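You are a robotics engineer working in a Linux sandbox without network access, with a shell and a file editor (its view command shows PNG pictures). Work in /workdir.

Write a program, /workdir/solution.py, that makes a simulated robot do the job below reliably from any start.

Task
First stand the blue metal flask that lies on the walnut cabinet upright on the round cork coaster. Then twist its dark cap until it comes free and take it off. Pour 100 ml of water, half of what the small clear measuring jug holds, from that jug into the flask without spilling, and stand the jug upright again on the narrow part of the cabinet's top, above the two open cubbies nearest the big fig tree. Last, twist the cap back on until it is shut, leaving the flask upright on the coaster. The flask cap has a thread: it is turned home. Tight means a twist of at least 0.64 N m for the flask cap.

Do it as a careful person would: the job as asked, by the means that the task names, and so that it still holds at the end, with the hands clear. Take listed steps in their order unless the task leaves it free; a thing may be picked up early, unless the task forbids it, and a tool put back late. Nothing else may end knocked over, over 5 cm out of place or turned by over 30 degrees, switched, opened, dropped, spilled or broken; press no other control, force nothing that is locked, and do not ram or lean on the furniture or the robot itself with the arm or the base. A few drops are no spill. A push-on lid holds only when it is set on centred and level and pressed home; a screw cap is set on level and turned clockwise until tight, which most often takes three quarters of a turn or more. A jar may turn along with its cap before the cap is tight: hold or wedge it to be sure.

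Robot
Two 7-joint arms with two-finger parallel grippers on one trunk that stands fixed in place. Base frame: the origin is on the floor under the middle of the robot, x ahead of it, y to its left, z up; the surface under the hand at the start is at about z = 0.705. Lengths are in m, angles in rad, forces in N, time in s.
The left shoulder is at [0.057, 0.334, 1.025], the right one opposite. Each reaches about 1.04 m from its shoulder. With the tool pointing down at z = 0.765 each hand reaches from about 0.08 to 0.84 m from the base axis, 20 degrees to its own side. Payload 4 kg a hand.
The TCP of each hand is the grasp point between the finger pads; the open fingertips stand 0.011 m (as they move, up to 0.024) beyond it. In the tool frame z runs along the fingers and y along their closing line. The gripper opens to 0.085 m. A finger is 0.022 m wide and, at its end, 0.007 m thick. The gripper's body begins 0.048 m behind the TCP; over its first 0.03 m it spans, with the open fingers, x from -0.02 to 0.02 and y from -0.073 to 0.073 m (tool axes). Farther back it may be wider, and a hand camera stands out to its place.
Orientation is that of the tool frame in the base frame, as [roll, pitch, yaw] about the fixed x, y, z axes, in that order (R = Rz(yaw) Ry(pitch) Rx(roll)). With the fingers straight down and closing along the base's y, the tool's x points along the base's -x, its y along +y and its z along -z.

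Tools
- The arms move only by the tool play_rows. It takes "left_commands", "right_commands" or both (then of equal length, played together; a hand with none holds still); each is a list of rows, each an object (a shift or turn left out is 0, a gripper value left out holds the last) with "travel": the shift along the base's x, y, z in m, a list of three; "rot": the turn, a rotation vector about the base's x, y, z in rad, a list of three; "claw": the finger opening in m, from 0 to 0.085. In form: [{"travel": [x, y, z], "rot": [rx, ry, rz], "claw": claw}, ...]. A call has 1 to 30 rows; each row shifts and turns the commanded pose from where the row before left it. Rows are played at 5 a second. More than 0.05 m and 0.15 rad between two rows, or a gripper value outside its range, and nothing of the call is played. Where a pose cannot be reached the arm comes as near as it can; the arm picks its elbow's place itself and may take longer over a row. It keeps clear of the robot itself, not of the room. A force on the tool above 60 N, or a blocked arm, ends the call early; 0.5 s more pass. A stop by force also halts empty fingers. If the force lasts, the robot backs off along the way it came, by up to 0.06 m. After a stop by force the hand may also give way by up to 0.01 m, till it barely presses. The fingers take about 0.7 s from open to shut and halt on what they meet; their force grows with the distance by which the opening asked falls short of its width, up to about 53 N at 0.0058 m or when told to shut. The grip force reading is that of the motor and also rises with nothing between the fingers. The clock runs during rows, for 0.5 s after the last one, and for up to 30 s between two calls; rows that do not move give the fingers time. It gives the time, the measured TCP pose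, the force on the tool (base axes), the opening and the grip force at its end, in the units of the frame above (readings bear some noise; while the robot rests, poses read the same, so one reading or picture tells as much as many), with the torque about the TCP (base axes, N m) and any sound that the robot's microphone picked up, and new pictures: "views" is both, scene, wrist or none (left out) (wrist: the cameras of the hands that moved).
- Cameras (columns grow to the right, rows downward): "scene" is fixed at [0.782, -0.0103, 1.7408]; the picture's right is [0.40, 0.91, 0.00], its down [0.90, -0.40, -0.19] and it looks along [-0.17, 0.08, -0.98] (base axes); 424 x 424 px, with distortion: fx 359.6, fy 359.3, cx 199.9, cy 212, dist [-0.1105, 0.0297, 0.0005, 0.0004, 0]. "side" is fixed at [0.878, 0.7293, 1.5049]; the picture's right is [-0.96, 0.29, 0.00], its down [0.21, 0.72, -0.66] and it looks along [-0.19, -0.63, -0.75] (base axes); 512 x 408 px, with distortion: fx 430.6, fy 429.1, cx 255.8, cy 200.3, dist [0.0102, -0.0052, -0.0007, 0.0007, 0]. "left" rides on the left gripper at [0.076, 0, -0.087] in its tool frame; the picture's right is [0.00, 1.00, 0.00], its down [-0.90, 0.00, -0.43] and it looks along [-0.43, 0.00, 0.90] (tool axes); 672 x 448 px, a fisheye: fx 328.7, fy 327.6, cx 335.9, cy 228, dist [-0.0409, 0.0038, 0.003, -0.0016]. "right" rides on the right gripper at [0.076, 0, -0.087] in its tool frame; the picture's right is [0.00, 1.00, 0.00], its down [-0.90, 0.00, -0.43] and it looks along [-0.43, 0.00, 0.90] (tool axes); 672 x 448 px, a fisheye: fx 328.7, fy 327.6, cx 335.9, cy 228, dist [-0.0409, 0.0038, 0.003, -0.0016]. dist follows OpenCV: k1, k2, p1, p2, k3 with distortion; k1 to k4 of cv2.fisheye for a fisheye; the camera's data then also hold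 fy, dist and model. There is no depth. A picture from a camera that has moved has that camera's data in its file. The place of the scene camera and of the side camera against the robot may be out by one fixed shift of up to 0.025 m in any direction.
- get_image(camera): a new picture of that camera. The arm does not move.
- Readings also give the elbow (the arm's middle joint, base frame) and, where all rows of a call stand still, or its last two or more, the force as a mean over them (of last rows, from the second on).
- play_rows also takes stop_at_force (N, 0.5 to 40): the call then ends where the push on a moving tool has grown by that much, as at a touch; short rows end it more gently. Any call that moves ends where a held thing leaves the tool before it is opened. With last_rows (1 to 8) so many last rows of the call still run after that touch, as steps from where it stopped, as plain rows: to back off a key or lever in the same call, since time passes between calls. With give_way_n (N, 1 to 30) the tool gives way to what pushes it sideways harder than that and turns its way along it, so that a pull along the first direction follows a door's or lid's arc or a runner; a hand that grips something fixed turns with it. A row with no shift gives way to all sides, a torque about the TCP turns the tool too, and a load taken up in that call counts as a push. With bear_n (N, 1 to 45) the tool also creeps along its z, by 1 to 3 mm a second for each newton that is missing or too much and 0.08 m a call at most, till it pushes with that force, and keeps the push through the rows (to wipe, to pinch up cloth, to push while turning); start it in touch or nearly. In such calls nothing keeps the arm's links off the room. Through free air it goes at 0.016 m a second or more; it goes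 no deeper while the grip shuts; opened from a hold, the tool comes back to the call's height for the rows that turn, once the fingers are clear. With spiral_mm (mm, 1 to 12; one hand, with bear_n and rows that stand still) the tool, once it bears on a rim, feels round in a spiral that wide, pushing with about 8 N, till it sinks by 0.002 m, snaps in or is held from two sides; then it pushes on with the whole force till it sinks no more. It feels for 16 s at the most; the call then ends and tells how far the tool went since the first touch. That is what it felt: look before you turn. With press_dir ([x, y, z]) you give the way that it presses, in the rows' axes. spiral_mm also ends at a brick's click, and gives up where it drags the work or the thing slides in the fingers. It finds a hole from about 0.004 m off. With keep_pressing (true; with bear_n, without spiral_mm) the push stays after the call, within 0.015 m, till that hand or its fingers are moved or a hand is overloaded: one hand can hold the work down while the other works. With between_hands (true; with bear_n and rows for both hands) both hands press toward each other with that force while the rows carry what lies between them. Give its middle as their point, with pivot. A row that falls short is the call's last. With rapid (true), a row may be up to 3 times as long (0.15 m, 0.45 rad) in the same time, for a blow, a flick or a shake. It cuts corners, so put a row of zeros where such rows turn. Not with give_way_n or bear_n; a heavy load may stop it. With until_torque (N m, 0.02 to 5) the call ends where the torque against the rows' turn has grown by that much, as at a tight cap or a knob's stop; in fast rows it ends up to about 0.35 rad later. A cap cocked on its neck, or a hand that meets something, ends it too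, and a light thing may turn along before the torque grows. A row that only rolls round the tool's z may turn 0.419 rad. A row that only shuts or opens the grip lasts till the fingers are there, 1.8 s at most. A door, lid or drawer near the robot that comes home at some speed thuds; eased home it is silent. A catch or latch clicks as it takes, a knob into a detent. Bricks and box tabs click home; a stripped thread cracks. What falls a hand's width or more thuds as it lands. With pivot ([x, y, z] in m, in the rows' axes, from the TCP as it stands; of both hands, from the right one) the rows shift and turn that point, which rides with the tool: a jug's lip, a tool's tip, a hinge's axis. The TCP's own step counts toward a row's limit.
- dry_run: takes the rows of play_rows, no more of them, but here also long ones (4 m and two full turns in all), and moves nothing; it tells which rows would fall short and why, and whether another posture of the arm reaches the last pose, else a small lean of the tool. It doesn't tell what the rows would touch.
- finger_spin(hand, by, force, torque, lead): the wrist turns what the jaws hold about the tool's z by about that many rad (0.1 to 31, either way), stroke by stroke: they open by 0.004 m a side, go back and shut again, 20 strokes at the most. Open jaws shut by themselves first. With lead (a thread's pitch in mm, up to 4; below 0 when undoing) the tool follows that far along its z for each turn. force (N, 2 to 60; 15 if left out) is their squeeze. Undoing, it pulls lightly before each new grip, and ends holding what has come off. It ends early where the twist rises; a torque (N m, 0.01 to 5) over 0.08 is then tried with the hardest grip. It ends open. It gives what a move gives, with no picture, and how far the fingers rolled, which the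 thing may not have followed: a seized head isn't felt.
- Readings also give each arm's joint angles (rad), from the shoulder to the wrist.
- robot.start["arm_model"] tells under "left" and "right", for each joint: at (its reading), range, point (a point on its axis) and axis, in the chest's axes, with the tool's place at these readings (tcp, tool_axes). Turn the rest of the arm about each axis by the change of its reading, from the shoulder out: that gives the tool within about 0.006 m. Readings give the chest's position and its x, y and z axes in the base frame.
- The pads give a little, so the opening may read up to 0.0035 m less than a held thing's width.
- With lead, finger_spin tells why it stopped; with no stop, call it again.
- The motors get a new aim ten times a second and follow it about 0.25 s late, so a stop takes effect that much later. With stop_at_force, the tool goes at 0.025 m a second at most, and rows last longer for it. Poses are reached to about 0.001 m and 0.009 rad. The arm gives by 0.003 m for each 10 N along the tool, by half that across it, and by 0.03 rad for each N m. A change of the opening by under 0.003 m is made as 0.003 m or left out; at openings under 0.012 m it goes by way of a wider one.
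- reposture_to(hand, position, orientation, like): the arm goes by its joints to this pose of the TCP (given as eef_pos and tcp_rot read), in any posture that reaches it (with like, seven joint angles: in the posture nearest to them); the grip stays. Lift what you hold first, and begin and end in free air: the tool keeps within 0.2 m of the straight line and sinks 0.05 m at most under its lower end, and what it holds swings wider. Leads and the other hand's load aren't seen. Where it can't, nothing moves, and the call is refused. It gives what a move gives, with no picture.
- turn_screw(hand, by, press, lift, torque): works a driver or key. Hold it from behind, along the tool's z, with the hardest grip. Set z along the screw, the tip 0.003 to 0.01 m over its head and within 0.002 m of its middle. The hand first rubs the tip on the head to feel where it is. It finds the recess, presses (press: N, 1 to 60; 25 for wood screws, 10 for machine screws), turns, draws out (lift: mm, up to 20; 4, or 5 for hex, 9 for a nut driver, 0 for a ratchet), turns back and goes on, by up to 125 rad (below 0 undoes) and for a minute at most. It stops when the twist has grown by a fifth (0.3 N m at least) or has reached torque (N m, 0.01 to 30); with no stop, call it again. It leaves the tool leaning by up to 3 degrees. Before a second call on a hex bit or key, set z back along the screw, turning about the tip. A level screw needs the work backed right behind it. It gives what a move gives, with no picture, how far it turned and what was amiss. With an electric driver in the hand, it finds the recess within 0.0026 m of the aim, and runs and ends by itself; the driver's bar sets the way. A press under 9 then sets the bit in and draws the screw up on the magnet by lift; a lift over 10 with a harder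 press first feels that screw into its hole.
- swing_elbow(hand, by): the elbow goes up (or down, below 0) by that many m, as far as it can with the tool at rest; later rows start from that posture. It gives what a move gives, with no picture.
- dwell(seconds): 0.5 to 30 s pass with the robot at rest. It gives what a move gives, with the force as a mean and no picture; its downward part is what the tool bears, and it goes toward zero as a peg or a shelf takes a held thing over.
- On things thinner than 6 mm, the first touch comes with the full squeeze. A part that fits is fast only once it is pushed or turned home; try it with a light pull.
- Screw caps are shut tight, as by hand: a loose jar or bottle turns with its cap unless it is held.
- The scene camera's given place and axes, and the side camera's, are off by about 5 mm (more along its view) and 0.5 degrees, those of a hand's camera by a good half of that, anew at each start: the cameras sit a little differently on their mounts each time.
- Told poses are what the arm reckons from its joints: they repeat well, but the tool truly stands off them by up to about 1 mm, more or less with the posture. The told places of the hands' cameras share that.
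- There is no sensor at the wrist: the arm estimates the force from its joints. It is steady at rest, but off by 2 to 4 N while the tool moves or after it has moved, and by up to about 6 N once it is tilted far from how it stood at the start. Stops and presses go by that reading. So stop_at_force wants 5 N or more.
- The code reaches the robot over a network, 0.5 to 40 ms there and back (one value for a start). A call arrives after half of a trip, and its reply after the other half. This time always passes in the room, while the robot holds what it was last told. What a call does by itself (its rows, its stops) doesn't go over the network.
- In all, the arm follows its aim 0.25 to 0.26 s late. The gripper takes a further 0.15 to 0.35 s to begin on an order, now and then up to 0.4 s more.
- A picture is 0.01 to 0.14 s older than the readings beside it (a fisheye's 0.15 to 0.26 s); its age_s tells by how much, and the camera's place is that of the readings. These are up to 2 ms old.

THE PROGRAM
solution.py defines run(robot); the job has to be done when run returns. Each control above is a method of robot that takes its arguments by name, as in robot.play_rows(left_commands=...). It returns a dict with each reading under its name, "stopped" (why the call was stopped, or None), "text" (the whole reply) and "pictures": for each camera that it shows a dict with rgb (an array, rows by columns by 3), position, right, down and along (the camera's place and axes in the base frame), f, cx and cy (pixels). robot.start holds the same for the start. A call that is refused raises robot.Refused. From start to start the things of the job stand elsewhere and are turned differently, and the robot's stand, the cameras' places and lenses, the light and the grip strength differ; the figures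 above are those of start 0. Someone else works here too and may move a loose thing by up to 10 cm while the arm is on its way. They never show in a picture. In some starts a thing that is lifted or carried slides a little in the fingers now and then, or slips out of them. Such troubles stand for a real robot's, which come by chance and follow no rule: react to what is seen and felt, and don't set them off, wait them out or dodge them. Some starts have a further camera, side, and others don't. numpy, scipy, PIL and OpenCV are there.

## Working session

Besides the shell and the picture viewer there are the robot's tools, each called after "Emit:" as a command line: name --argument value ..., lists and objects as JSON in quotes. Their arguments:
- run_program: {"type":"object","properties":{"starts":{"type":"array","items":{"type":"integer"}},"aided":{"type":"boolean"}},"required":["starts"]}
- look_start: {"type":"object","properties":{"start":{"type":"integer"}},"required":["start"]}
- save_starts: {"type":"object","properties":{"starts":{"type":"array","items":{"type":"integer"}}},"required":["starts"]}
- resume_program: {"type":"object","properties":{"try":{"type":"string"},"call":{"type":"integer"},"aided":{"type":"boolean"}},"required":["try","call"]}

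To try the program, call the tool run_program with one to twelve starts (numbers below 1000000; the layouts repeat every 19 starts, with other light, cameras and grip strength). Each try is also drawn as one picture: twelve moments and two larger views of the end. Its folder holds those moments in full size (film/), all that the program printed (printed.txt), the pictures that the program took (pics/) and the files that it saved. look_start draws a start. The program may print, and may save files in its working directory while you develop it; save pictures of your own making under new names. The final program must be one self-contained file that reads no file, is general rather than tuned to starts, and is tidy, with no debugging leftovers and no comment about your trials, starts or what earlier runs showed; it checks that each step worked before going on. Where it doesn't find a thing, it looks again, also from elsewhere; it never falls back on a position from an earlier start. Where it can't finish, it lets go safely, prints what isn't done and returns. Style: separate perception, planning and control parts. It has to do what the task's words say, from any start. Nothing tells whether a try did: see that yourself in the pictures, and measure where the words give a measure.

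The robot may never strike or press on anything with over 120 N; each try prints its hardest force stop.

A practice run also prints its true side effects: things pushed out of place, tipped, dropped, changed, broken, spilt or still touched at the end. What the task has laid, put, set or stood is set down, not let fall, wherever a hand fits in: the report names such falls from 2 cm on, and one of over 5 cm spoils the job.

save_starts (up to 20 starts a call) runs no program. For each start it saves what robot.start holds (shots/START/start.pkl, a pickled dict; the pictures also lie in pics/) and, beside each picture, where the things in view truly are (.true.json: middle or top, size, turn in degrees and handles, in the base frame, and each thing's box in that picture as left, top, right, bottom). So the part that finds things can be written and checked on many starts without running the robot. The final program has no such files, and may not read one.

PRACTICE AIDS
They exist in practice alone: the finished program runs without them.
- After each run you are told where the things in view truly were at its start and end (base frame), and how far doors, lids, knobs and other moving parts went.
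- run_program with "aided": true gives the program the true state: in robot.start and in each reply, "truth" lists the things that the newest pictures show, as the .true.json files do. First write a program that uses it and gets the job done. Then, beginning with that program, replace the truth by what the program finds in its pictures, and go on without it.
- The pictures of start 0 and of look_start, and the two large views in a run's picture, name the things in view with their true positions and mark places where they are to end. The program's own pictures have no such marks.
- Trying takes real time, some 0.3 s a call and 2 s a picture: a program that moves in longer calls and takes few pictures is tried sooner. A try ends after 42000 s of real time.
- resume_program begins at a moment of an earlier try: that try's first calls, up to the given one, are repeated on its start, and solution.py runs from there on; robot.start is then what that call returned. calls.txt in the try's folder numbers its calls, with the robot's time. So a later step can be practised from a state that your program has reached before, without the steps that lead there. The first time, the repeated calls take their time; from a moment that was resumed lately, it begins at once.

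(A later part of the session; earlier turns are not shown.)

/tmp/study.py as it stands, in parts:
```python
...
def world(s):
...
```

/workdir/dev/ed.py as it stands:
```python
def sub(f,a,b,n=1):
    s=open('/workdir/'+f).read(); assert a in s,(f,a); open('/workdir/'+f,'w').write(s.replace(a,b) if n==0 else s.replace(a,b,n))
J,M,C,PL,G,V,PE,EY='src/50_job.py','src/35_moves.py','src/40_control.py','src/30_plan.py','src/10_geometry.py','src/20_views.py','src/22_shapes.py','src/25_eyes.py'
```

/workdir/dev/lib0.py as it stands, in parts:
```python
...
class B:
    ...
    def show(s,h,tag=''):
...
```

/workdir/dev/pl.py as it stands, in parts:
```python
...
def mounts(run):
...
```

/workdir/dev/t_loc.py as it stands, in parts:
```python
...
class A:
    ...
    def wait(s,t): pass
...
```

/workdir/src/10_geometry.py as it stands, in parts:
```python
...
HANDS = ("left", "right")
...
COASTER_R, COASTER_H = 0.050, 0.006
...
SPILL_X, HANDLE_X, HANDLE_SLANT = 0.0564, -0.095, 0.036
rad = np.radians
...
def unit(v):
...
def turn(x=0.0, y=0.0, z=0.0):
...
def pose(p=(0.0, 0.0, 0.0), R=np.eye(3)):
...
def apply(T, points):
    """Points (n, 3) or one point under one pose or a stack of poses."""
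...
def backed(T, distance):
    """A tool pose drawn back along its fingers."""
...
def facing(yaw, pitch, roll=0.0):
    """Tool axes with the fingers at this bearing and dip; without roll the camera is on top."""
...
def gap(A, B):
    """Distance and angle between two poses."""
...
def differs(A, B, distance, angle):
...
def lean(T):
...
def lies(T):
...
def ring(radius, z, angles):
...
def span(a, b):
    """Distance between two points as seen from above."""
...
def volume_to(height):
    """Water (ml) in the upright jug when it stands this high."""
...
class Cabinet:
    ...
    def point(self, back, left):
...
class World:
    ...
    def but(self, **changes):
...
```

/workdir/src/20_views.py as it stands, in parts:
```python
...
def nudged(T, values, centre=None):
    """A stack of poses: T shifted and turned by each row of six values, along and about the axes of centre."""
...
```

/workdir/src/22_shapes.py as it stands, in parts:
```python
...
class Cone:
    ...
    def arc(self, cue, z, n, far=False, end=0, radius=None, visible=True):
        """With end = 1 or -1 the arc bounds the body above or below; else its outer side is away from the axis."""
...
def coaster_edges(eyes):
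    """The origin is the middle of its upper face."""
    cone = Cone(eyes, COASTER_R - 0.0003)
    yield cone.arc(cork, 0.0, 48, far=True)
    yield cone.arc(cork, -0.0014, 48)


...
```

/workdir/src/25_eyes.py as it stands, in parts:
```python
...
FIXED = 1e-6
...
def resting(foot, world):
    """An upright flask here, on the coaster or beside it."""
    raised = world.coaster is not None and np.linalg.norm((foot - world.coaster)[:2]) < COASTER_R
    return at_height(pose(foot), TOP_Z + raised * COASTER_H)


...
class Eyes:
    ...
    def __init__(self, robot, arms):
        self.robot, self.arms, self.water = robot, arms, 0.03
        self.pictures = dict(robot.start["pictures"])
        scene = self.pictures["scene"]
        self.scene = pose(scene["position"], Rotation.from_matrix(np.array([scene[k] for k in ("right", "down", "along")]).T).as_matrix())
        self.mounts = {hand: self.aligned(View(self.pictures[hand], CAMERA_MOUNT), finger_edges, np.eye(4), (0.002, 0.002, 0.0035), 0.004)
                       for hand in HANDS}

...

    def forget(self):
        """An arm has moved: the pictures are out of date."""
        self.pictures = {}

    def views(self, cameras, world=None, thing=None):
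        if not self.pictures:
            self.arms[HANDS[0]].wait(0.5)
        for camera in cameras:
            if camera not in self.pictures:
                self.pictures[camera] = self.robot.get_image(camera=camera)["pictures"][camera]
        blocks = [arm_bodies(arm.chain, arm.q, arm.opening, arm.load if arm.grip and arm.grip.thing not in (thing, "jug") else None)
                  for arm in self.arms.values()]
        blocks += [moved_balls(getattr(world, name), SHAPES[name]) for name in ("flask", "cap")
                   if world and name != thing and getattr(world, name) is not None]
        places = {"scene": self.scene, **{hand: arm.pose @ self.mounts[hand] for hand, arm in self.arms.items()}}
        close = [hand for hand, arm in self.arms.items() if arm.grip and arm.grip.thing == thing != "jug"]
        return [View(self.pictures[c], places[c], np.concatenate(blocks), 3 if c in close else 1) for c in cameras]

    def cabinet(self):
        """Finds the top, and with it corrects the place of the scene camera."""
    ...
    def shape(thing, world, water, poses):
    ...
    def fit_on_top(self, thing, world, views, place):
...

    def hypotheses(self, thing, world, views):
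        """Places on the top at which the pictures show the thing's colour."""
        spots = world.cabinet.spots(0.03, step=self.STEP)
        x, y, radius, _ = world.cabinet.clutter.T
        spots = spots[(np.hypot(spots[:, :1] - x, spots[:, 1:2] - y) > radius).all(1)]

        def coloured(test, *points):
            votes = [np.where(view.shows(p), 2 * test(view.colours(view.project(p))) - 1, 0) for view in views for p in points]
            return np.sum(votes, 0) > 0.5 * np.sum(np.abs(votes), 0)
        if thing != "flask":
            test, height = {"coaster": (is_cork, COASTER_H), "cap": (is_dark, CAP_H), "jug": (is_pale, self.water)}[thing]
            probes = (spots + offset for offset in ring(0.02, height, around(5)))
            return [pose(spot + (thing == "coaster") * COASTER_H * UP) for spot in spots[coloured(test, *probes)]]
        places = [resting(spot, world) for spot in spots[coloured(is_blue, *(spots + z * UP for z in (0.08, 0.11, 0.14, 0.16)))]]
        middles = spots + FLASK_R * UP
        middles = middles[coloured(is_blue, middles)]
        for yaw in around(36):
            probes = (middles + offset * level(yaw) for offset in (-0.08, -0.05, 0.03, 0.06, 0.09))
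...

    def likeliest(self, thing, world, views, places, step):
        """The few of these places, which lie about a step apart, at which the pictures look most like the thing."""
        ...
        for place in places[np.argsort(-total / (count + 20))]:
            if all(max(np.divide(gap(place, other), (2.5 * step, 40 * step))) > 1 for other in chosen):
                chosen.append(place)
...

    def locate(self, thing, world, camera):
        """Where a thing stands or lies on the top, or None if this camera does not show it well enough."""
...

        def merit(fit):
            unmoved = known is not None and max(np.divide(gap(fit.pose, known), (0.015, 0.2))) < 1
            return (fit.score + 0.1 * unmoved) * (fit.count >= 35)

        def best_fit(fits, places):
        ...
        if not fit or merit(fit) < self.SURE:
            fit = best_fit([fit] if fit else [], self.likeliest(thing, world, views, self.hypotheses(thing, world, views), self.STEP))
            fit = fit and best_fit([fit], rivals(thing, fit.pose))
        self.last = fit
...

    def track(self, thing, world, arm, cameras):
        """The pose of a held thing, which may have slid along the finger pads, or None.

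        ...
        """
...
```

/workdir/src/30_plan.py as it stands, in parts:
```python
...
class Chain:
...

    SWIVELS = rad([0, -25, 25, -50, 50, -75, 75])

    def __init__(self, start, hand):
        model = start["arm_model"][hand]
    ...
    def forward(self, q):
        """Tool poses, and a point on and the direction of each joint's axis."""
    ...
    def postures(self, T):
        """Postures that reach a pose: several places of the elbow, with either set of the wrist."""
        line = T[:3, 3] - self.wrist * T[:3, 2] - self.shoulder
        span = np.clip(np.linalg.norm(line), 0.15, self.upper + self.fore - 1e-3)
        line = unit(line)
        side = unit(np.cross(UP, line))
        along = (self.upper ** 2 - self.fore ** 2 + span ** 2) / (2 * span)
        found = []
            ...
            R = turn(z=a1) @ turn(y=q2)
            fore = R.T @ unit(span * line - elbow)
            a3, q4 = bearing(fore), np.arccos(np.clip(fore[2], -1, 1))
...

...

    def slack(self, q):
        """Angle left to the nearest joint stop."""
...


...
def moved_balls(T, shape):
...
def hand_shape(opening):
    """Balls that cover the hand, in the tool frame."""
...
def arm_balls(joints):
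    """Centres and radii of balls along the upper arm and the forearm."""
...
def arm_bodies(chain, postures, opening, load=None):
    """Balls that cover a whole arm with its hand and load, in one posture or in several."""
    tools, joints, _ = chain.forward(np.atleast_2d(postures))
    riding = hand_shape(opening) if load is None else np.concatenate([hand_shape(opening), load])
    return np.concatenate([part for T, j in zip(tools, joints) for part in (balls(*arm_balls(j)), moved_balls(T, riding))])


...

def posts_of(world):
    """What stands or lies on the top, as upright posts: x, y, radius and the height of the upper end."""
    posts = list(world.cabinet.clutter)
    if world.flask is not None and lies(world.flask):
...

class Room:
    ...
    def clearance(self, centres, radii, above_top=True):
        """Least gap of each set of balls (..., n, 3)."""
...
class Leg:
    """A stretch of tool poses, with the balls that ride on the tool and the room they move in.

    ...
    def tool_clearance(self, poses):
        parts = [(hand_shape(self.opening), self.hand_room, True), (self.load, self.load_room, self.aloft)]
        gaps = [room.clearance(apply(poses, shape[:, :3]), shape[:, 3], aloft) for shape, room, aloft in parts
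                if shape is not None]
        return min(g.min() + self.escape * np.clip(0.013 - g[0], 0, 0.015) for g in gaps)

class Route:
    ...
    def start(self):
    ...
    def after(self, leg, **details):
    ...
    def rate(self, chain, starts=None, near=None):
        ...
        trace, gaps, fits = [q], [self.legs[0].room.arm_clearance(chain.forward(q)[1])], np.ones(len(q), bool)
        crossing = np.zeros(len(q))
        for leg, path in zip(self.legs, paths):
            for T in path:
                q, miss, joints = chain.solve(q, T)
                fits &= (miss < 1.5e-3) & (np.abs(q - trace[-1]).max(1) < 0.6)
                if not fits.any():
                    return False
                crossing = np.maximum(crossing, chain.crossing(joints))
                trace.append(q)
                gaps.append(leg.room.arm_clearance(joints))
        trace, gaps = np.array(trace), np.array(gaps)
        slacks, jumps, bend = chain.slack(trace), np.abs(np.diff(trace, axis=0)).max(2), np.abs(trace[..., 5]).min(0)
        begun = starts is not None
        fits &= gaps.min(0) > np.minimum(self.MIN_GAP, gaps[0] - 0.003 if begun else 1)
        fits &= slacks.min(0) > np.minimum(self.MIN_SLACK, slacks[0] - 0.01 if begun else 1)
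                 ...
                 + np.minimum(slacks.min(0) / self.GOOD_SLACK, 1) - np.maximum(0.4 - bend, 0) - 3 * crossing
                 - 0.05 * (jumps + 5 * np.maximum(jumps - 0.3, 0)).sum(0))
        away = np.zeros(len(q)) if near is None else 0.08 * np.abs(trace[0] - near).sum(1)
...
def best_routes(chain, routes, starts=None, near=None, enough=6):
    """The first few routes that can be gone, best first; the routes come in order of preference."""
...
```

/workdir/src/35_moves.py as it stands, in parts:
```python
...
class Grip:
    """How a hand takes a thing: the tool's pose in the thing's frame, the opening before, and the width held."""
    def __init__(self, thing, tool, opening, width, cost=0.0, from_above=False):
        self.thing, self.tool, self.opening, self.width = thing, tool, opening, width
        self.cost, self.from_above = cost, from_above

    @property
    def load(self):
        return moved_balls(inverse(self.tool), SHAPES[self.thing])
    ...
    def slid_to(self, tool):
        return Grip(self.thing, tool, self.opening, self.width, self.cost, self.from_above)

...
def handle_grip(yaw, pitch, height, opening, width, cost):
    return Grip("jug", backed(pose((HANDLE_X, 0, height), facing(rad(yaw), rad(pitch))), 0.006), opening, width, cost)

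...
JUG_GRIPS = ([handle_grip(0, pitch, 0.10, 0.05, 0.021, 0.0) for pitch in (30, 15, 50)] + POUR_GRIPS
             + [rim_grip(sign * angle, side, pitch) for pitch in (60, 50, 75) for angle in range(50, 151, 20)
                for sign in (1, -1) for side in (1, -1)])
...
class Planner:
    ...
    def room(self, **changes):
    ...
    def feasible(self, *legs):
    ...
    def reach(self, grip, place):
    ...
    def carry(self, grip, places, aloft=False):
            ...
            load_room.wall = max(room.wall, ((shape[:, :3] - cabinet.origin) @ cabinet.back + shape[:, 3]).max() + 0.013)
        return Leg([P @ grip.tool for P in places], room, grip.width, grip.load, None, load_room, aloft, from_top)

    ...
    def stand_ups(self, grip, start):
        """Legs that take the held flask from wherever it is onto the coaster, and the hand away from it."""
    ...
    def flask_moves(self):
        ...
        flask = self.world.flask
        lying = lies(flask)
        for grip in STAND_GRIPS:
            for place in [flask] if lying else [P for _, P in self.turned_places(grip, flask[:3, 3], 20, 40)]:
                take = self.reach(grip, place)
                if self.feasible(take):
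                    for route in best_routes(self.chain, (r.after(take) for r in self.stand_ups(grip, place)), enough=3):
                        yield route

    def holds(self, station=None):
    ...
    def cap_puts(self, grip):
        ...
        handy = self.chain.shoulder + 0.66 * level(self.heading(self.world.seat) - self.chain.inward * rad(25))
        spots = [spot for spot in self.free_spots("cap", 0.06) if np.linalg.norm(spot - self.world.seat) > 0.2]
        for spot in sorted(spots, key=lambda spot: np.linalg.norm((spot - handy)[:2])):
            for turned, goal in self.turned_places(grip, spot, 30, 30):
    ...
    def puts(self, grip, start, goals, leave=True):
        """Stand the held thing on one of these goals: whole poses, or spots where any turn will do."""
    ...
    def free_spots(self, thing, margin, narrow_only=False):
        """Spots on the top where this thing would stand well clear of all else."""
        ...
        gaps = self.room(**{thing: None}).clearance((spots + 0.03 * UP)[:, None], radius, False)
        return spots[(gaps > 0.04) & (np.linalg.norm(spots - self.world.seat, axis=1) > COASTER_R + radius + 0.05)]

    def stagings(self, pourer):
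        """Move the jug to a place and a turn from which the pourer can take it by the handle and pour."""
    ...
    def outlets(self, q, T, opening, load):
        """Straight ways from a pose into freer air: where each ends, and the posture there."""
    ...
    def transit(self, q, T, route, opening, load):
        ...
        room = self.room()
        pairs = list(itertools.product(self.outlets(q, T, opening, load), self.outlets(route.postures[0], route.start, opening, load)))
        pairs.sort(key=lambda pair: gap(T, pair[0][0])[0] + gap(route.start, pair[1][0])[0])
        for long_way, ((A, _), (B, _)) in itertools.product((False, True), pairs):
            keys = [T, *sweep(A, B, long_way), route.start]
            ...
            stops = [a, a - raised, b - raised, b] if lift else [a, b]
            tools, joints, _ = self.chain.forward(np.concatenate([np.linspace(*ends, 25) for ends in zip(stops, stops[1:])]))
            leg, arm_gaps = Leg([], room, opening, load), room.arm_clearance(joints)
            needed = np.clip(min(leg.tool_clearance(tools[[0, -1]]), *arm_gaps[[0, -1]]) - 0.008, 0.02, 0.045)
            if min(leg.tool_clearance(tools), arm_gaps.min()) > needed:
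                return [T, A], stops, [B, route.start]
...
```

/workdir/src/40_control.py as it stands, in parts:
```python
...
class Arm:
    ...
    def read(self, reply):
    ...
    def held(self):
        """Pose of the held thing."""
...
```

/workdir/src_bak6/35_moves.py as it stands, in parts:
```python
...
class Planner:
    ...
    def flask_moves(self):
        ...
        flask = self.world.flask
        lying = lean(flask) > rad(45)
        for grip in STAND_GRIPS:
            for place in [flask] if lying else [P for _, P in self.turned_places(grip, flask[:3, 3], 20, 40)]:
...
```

```bash
cd /workdir && python3 - <<'P'
import sys; sys.path.insert(0,'dev')
from ed import *
# ---- planner
sub(PL,'''    def slack(self, q):''','''    def strain(self, q, joints, tools, load):
        """Torque (N m) of the arm's and the load's weight about the joint that lifts the upper arm."""
        elbow, wrist, hand = (p - joints[:, 1] for p in (joints[:, 3], joints[:, 5], tools[..., :3, 3]))
        weighted = 19.42 * elbow + 30.29 * wrist + 3.45 * tools[..., :3, 2] + (load.weight if load else 0) * hand
        return (weighted * ring(1, 0, self.signs[0] * q[:, 0])).sum(1)

    def slack(self, q):''')
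sub(PL,'''    SWIVELS = rad([0, -25, 25, -50, 50, -75, 75])
''','''    SWIVELS = rad([0, -25, 25, -50, 50, -75, 75])
    EASY_NM, LIFTS_NM, BEARS_NM = 32.0, 34.3, 36.5
''')
sub(PL,'''np.concatenate([hand_shape(opening), load])
    return np.concatenate([part for T, j in zip(tools, joints) for part in (balls(*arm_balls(j)), moved_balls(T, riding))])''',
'''np.concatenate([hand_shape(opening), load.balls])
    return np.concatenate([*(balls(*arm_balls(j)) for j in joints), *(moved_balls(T, riding) for T in tools)])''')
sub(PL,'''

def posts_of(world):''','''WEIGHTS = {"flask": 4.0, "cap": 0.4, "jug": 4.0}


def posts_of(world):''')
sub(PL,'''    """A stretch of tool poses, with the balls that ride on the tool and the room they move in.''','''    """A stretch of tool poses, with the grip on what is carried along and the room they move in.''')
sub(PL,'''        parts = [(hand_shape(self.opening), self.hand_room, True), (self.load, self.load_room, self.aloft)]
        gaps = [room.clearance(apply(poses, shape[:, :3]), shape[:, 3], aloft) for shape, room, aloft in parts
                if shape is not None]
''','''        parts = [(hand_shape(self.opening), self.hand_room, True)]
        parts += [(self.load.balls, self.load_room, self.aloft)] if self.load else []
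        gaps = [room.clearance(apply(poses, shape[:, :3]), shape[:, 3], aloft) for shape, room, aloft in parts]
''')
sub(PL,'''        crossing = np.zeros(len(q))
''','''        begun, crossing, worst = starts is not None, np.zeros(len(q)), np.zeros(len(q))
''')
sub(PL,'''                fits &= (miss < 1.5e-3) & (np.abs(q - trace[-1]).max(1) < 0.6)
                if not fits.any():
                    return False
                crossing = np.maximum(crossing, chain.crossing(joints))
''','''                strain, lifting = chain.strain(q, joints, T, leg.load), trace[-1][:, 1] - q[:, 1] > 0.005
                fits &= (miss < 1.5e-3) & (np.abs(q - trace[-1]).max(1) < 0.6)
                fits &= strain < np.where(lifting, chain.LIFTS_NM, chain.BEARS_NM) + 0.4 * begun
                if not fits.any():
                    return False
                crossing, worst = np.maximum(crossing, chain.crossing(joints)), np.maximum(worst, strain)
''')
sub(PL,'''        slacks, jumps, bend = chain.slack(trace), np.abs(np.diff(trace, axis=0)).max(2), np.abs(trace[..., 5]).min(0)
        begun = starts is not None
''','''        slacks, jumps, bend = chain.slack(trace), np.abs(np.diff(trace, axis=0)).max(2), np.abs(trace[..., 5]).min(0)
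''')
sub(PL,'''                 - 0.05 * (jumps + 5 * np.maximum(jumps - 0.3, 0)).sum(0))''','''                 - 0.05 * (jumps + 5 * np.maximum(jumps - 0.3, 0)).sum(0) - 0.3 * np.maximum(worst - chain.EASY_NM, 0))''')
sub(PL,'''        span = np.clip(np.linalg.norm(line), 0.15, self.upper + self.fore - 1e-3)''','''        length = np.clip(np.linalg.norm(line), 0.15, self.upper + self.fore - 1e-3)''')
sub(PL,'''(self.upper ** 2 - self.fore ** 2 + span ** 2) / (2 * span)''','''(self.upper ** 2 - self.fore ** 2 + length ** 2) / (2 * length)''')
sub(PL,'''unit(span * line - elbow)''','''unit(length * line - elbow)''')
s=open(PL).read()
s+='''

def ranked(routes, count=6):
    """The first few of these rated routes, best first."""
    return sorted(itertools.islice(routes, count), key=lambda route: -route.score)


def best(routes, count=6):
    return next(iter(ranked(routes, count)), None)
'''
open(PL,'w').write(s)
# ---- moves
sub(M,'''        self.cost, self.from_above = cost, from_above

    @property
    def load(self):''','''        self.cost, self.from_above, self.weight, self.unslid = cost, from_above, WEIGHTS[thing], self

    @property
    def balls(self):''')
sub(M,'''        return Grip(self.thing, tool, self.opening, self.width, self.cost, self.from_above)''','''        slid = copy.copy(self)
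        slid.tool = tool
        return slid''')
sub(M,'grip.load','grip',0)
sub(M,'''    return Grip("jug", backed(pose((HANDLE_X, 0, height), facing(rad(yaw), rad(pitch))), 0.006), opening, width, cost)''',
'''    on_handle = pose((HANDLE_X, 0, height), turn(y=-HANDLE_SLANT) @ facing(rad(yaw), rad(pitch)))
    return Grip("jug", backed(on_handle, 0.006), opening, width, cost)''')
sub(M,'''        lying = lean(flask) > rad(45)
''' if 'lying = lean(flask) > rad(45)' in open(M).read() else '''        lying = lies(flask)
''','')
sub(M,'''[flask] if lying else''','''[flask] if lies(flask) else''')
sub(M,'''                    for route in best_routes(self.chain, (r.after(take) for r in self.stand_ups(grip, place)), enough=3):
                        yield route
''','''                    moves = self.stand_ups(grip, place) if lies(flask) else self.puts(grip, place, [self.world.seat])
                    yield from best_routes(self.chain, (route.after(take) for route in moves), enough=3)
''')
sub(M,'''    def stagings(self, pourer):''','''    def jug_spots(self):
        """Free spots on the narrow top, those near its middle first."""
        middle = self.world.cabinet.point(-0.02, 0.08)
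        return sorted(self.free_spots("jug", 0.085, True), key=lambda spot: span(spot, middle))

    def jug_moves(self):
        """Take the jug and stand it on the narrow top."""
        for grip in JUG_GRIPS:
            take = self.reach(grip, self.world.jug)
            if self.feasible(take):
                moves = self.puts(grip, self.world.jug, self.jug_spots())
                yield from best_routes(self.chain, (route.after(take) for route in moves), enough=2)

    def stagings(self, pourer):''')
sub(M,'''            tools, joints, _ = self.chain.forward(np.concatenate([np.linspace(*ends, 25) for ends in zip(stops, stops[1:])]))
''','''            postures = np.concatenate([np.linspace(*ends, 25) for ends in zip(stops, stops[1:])])
            tools, joints, _ = self.chain.forward(postures)
''')
sub(M,'''            if min(leg.tool_clearance(tools), arm_gaps.min()) > needed:''','''            borne = self.chain.strain(postures, joints, tools, load).max() < self.chain.LIFTS_NM
            if borne and min(leg.tool_clearance(tools), arm_gaps.min()) > needed:''')
sub(M,'''        pairs = list(itertools.product(self.outlets(q, T, opening, load), self.outlets(route.postures[0], route.start, opening, load)))
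''','''        pairs = list(itertools.product(self.outlets(q, T, opening, load),
                                       self.outlets(route.postures[0], route.start, opening, load)))
''')
sub(M,'''key=lambda spot: np.linalg.norm((spot - handy)[:2])''','''key=lambda spot: span(spot, handy)''',0)
sub(M,'''if np.linalg.norm(spot - self.world.seat) > 0.2]''','''if span(spot, self.world.seat) > 0.2]''')
sub(M,'''(np.linalg.norm(spots - self.world.seat, axis=1) > COASTER_R''','''(span(spots, self.world.seat) > COASTER_R''')
# ---- eyes
sub(PE,'''    yield cone.arc(cork, 0.0, 48, far=True)
    yield cone.arc(cork, -0.0014, 48)''','''    yield cone.arc(cork, 0.0, 72, far=True)
    yield cone.arc(cork, -0.0014, 72)''')
sub(EY,'''np.linalg.norm((foot - world.coaster)[:2]) < COASTER_R''','''span(foot, world.seat) < COASTER_R''')
sub(EY,'''        self.pictures = dict(robot.start["pictures"])
''','''        self.pictures, self.taken_at = dict(robot.start["pictures"]), 0
''')
sub(EY,'''    def forget(self):
        """An arm has moved: the pictures are out of date."""
        self.pictures = {}

    def views(self, cameras, world=None, thing=None):
        if not self.pictures:
            self.arms[HANDS[0]].wait(0.5)
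''','''    def calls(self):
        return sum(arm.calls for arm in self.arms.values())

    def views(self, cameras, world=None, thing=None):
        """Views for finding this thing; the pictures serve until an arm is told anything."""
        if self.taken_at != self.calls():
            self.arms[HANDS[0]].wait(0.5)
            self.pictures, self.taken_at = {}, self.calls()
''')
sub(EY,'''        blocks = [arm_bodies(arm.chain, arm.q, arm.opening, arm.load if arm.grip and arm.grip.thing not in (thing, "jug") else None)
                  for arm in self.arms.values()]
''','''        opaque = {arm: arm.grip for arm in self.arms.values() if arm.grip and arm.grip.thing not in (thing, "jug")}
        blocks = [arm_bodies(arm.chain, arm.q, arm.opening, opaque.get(arm)) for arm in self.arms.values()]
''')
sub(EY,'''    def hypotheses(self, thing, world, views):
        """Places on the top at which the pictures show the thing's colour."""
        spots = world.cabinet.spots(0.03, step=self.STEP)
''','''    def hypotheses(self, thing, world, views, near):
        """Places on the top, anywhere or near a pose, at which the pictures show the thing's colour."""
        spots = world.cabinet.spots(0.03, step=self.STEP)
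        if near is not None:
            spots = spots[span(spots, near[:3, 3]) < (0.25 if thing == "flask" else 0.14)]
''')
sub(EY,'''            if all(max(np.divide(gap(place, other), (2.5 * step, 40 * step))) > 1 for other in chosen):''','''            if all(differs(place, earlier, 2.5 * step, 40 * step) for earlier in chosen):''')
sub(EY,'''    def locate(self, thing, world, camera):''','''    def locate(self, thing, world, camera, anywhere=False):''')
sub(EY,'''            unmoved = known is not None and max(np.divide(gap(fit.pose, known), (0.015, 0.2))) < 1
''','''            unmoved = known is not None and not differs(fit.pose, known, 0.015, 0.2)
''')
sub(EY,'''            fit = best_fit([fit] if fit else [], self.likeliest(thing, world, views, self.hypotheses(thing, world, views), self.STEP))
''','''            places = self.hypotheses(thing, world, views, None if anywhere else known)
            fit = best_fit([fit] if fit else [], self.likeliest(thing, world, views, places, self.STEP))
''')
s=open(EY).read()
i=s.index('    def track(self')
s=s[:i]+'''    def distance(self, camera, place):
        eye = self.scene if camera == "scene" else self.arms[camera].pose @ self.mounts[camera]
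        return gap(eye, place)[0]

    def capped(self, world, cameras):
        """Whether the standing flask looks more as if its cap were on it than off."""
        def evidence(capped):
            views = (self.views([camera], world, "flask") for camera in cameras)
            return sum(self.fit_on_top("flask", world.but(capped=capped), view, world.flask).evidence for view in views)
        return evidence(True) > evidence(False)

    def gauge(self, world, camera):
        """The water (ml) in the standing jug, or None if its level does not show."""
        fit = self.fit_on_top("jug", world, self.views([camera], world, "jug"), world.jug)
        if fit.score < self.FAINT or fit.errors[6] > 0.0015:
            return None
        self.water += fit.values[6]
        return volume_to(self.water)

    def track(self, thing, world, arm, cameras):
        """The pose of a held thing, which may have slid along the finger pads, or None.

        The cap is seen from above and shows little of its tilt, so it is taken to slide without turning.
        """
        views, swing = self.views(cameras, world, thing), 0.005 if thing == "cap" else 0.05
        closing = arm.pose[:3, 1]
        across = unit(np.cross(closing, arm.held[:3, 2]))
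        pads = pose(arm.pose[:3, 3], np.column_stack([across, closing, np.cross(across, closing)]))
        steps = itertools.product(range(-4, 5), range(-6, 7), range(-8, 9))
        slides = np.array([(0.005 * x, 0, 0.005 * z, 0, swing * a, 0) for x, z, a in steps])
        places = [arm.held, *self.likeliest(thing, world, views, nudged(arm.held, slides, pads), 0.005)]
        spreads = (0.004, 0.001, 0.004, 0.003, swing, 0.03 if thing == "jug" else FIXED)
        fits = [self.fit(thing, world, views, place, spreads, pads) for place in places]
        self.last = fit = max(fits, key=lambda fit: fit.evidence + 4 * (fit is fits[0]))
        return fit.pose if fit.score > self.FAINT else None
'''
open(EY,'w').write(s)
P
cat dev/t_loc.py; grep -n "load" src/35_moves.py | head -40
```

```text
from t_cab import *
from t_start import err
import collections
class A:
    def __init__(s,h,a,ch):
        s.hand=h; s.chain=ch; s.pose=a['pose']; s.q=a['q']; s.opening=a['opening']; s.grip=a['grip'] and Grip(a['grip'][0],a['grip'][1],0,0)
    load=Arm.load; held=Arm.held
    def wait(s,t): pass
@functools.cache
def base(run):
    k=int(run.split('start')[1]); d=load(run+'/look000.pkl'); st=dict(shot(k%19)[0]); st['pictures']=d['pics']
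    ch={h:Chain(st,h) for h in HANDS}; arms={h:A(h,d['arms'][h],ch[h]) for h in HANDS}
    e=Eyes(R0(st),arms); return e,e.cabinet(),ch
def setup(f,d):
    e,cab,ch=base(os.path.dirname(f)); e.arms={h:A(h,d['arms'][h],ch[h]) for h in HANDS}; e.pictures=dict(d['pics'])
    T=d['truth']; W=World(cab); held=[a.grip.thing for a in e.arms.values() if a.grip]
    W.coaster=true_pose(T,'coaster'); W.jug=true_pose(T,'jug') if 'jug' not in held else None
    F=true_pose(T,'flask'); W.flask=F
    cap=T.get('flask cap'); W.capped=cap is None or np.linalg.norm(np.array(cap['centre'])-T['vacuum flask']['centre'])<0.11 and 'cap' not in held
    if not W.capped and 'cap' not in held: W.cap=true_pose(T,'cap')
    return e,W,T
if __name__=='__main__':
  want=sys.argv[1]
  for f in sorted(glob.glob('/workdir/runs/01[234]_start*/look*.pkl')):
    d=load(f)
    if d['tag']!='locate '+want: continue
    e,W,T=setup(f,d); th=want
    for cam in [c for c in d['pics'] if c!='side']:
        t=time.time(); tr=true_pose(T,th); setattr(W,th,None); r=e.locate(th,W,[cam]); s1=e.last
        vs=e.views([cam],W,th); tp=pose(tr) if th=='coaster' else tr
        s0=e.fit_on_top(th,W,vs,tp)
        fs=[e.fit_on_top(th,W,vs,c) for c in e.candidates(th,W,vs)]; fs=[x for x in fs if gap(x.pose,tp)[0]>0.03 and lean(tp)<1 or np.linalg.norm(apply(x.pose,0.11*UP)-apply(tp,0.11*UP))>0.03]
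        fb=max(fs,key=lambda x:x.score,default=None)
        print(f[14:-4],cam[0],'d%.2f'%np.linalg.norm(vs[0].place[:3,3]-tp[:3,3]),'cap' if W.capped else 'open','tilt%d'%np.degrees(lean(tp)),'true %.2f n%d'%(s0.score,s0.count),'found',str(err(th,r,T) if th!='cap' or r is None else ((r-tr)[:2,3]*1e3).round(1)).replace('np.float64',''),'%.2f'%(s1.score if s1 else 0),'false %.2f n%d'%((fb.score,fb.count) if fb else (0,0)),'err',(s0.errors[:2]*1e3).round(1),'%.1fs'%(time.time()-t),flush=True)
94:        room, load_room, cabinet = self.room(**{grip.thing: None}), self.room(**{grip.thing: None}), self.world.cabinet
98:            load_room.wall = max(room.wall, ((shape[:, :3] - cabinet.origin) @ cabinet.back + shape[:, 3]).max() + 0.013)
99:        return Leg([P @ grip.tool for P in places], room, grip.width, grip, None, load_room, aloft, from_top)
117:    def looks(self, target, distance, dips, outward, opening, load):
119:        rolls = (0, np.pi) if load is None else (0,)
123:            yield Route([Leg([T], self.room(), opening, load)], (0.3 + 2 * outward) * abs(offset) + 0.2 * rank)
190:                   load_room=self.room(jug=None, flask=None))
257:    def outlets(self, q, T, opening, load):
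262:            way = Route([Leg([T, end], self.room(), opening, load, escape=True)])
266:    def transit(self, q, T, route, opening, load):
269:        pairs = list(itertools.product(self.outlets(q, T, opening, load),
270:                                       self.outlets(route.postures[0], route.start, opening, load)))
274:            whole = Route([Leg(keys, room, opening, load, escape=True), *route.legs], route.cost)
282:            leg, arm_gaps = Leg([], room, opening, load), room.arm_clearance(joints)
284:            borne = self.chain.strain(postures, joints, tools, load).max() < self.chain.LIFTS_NM
```

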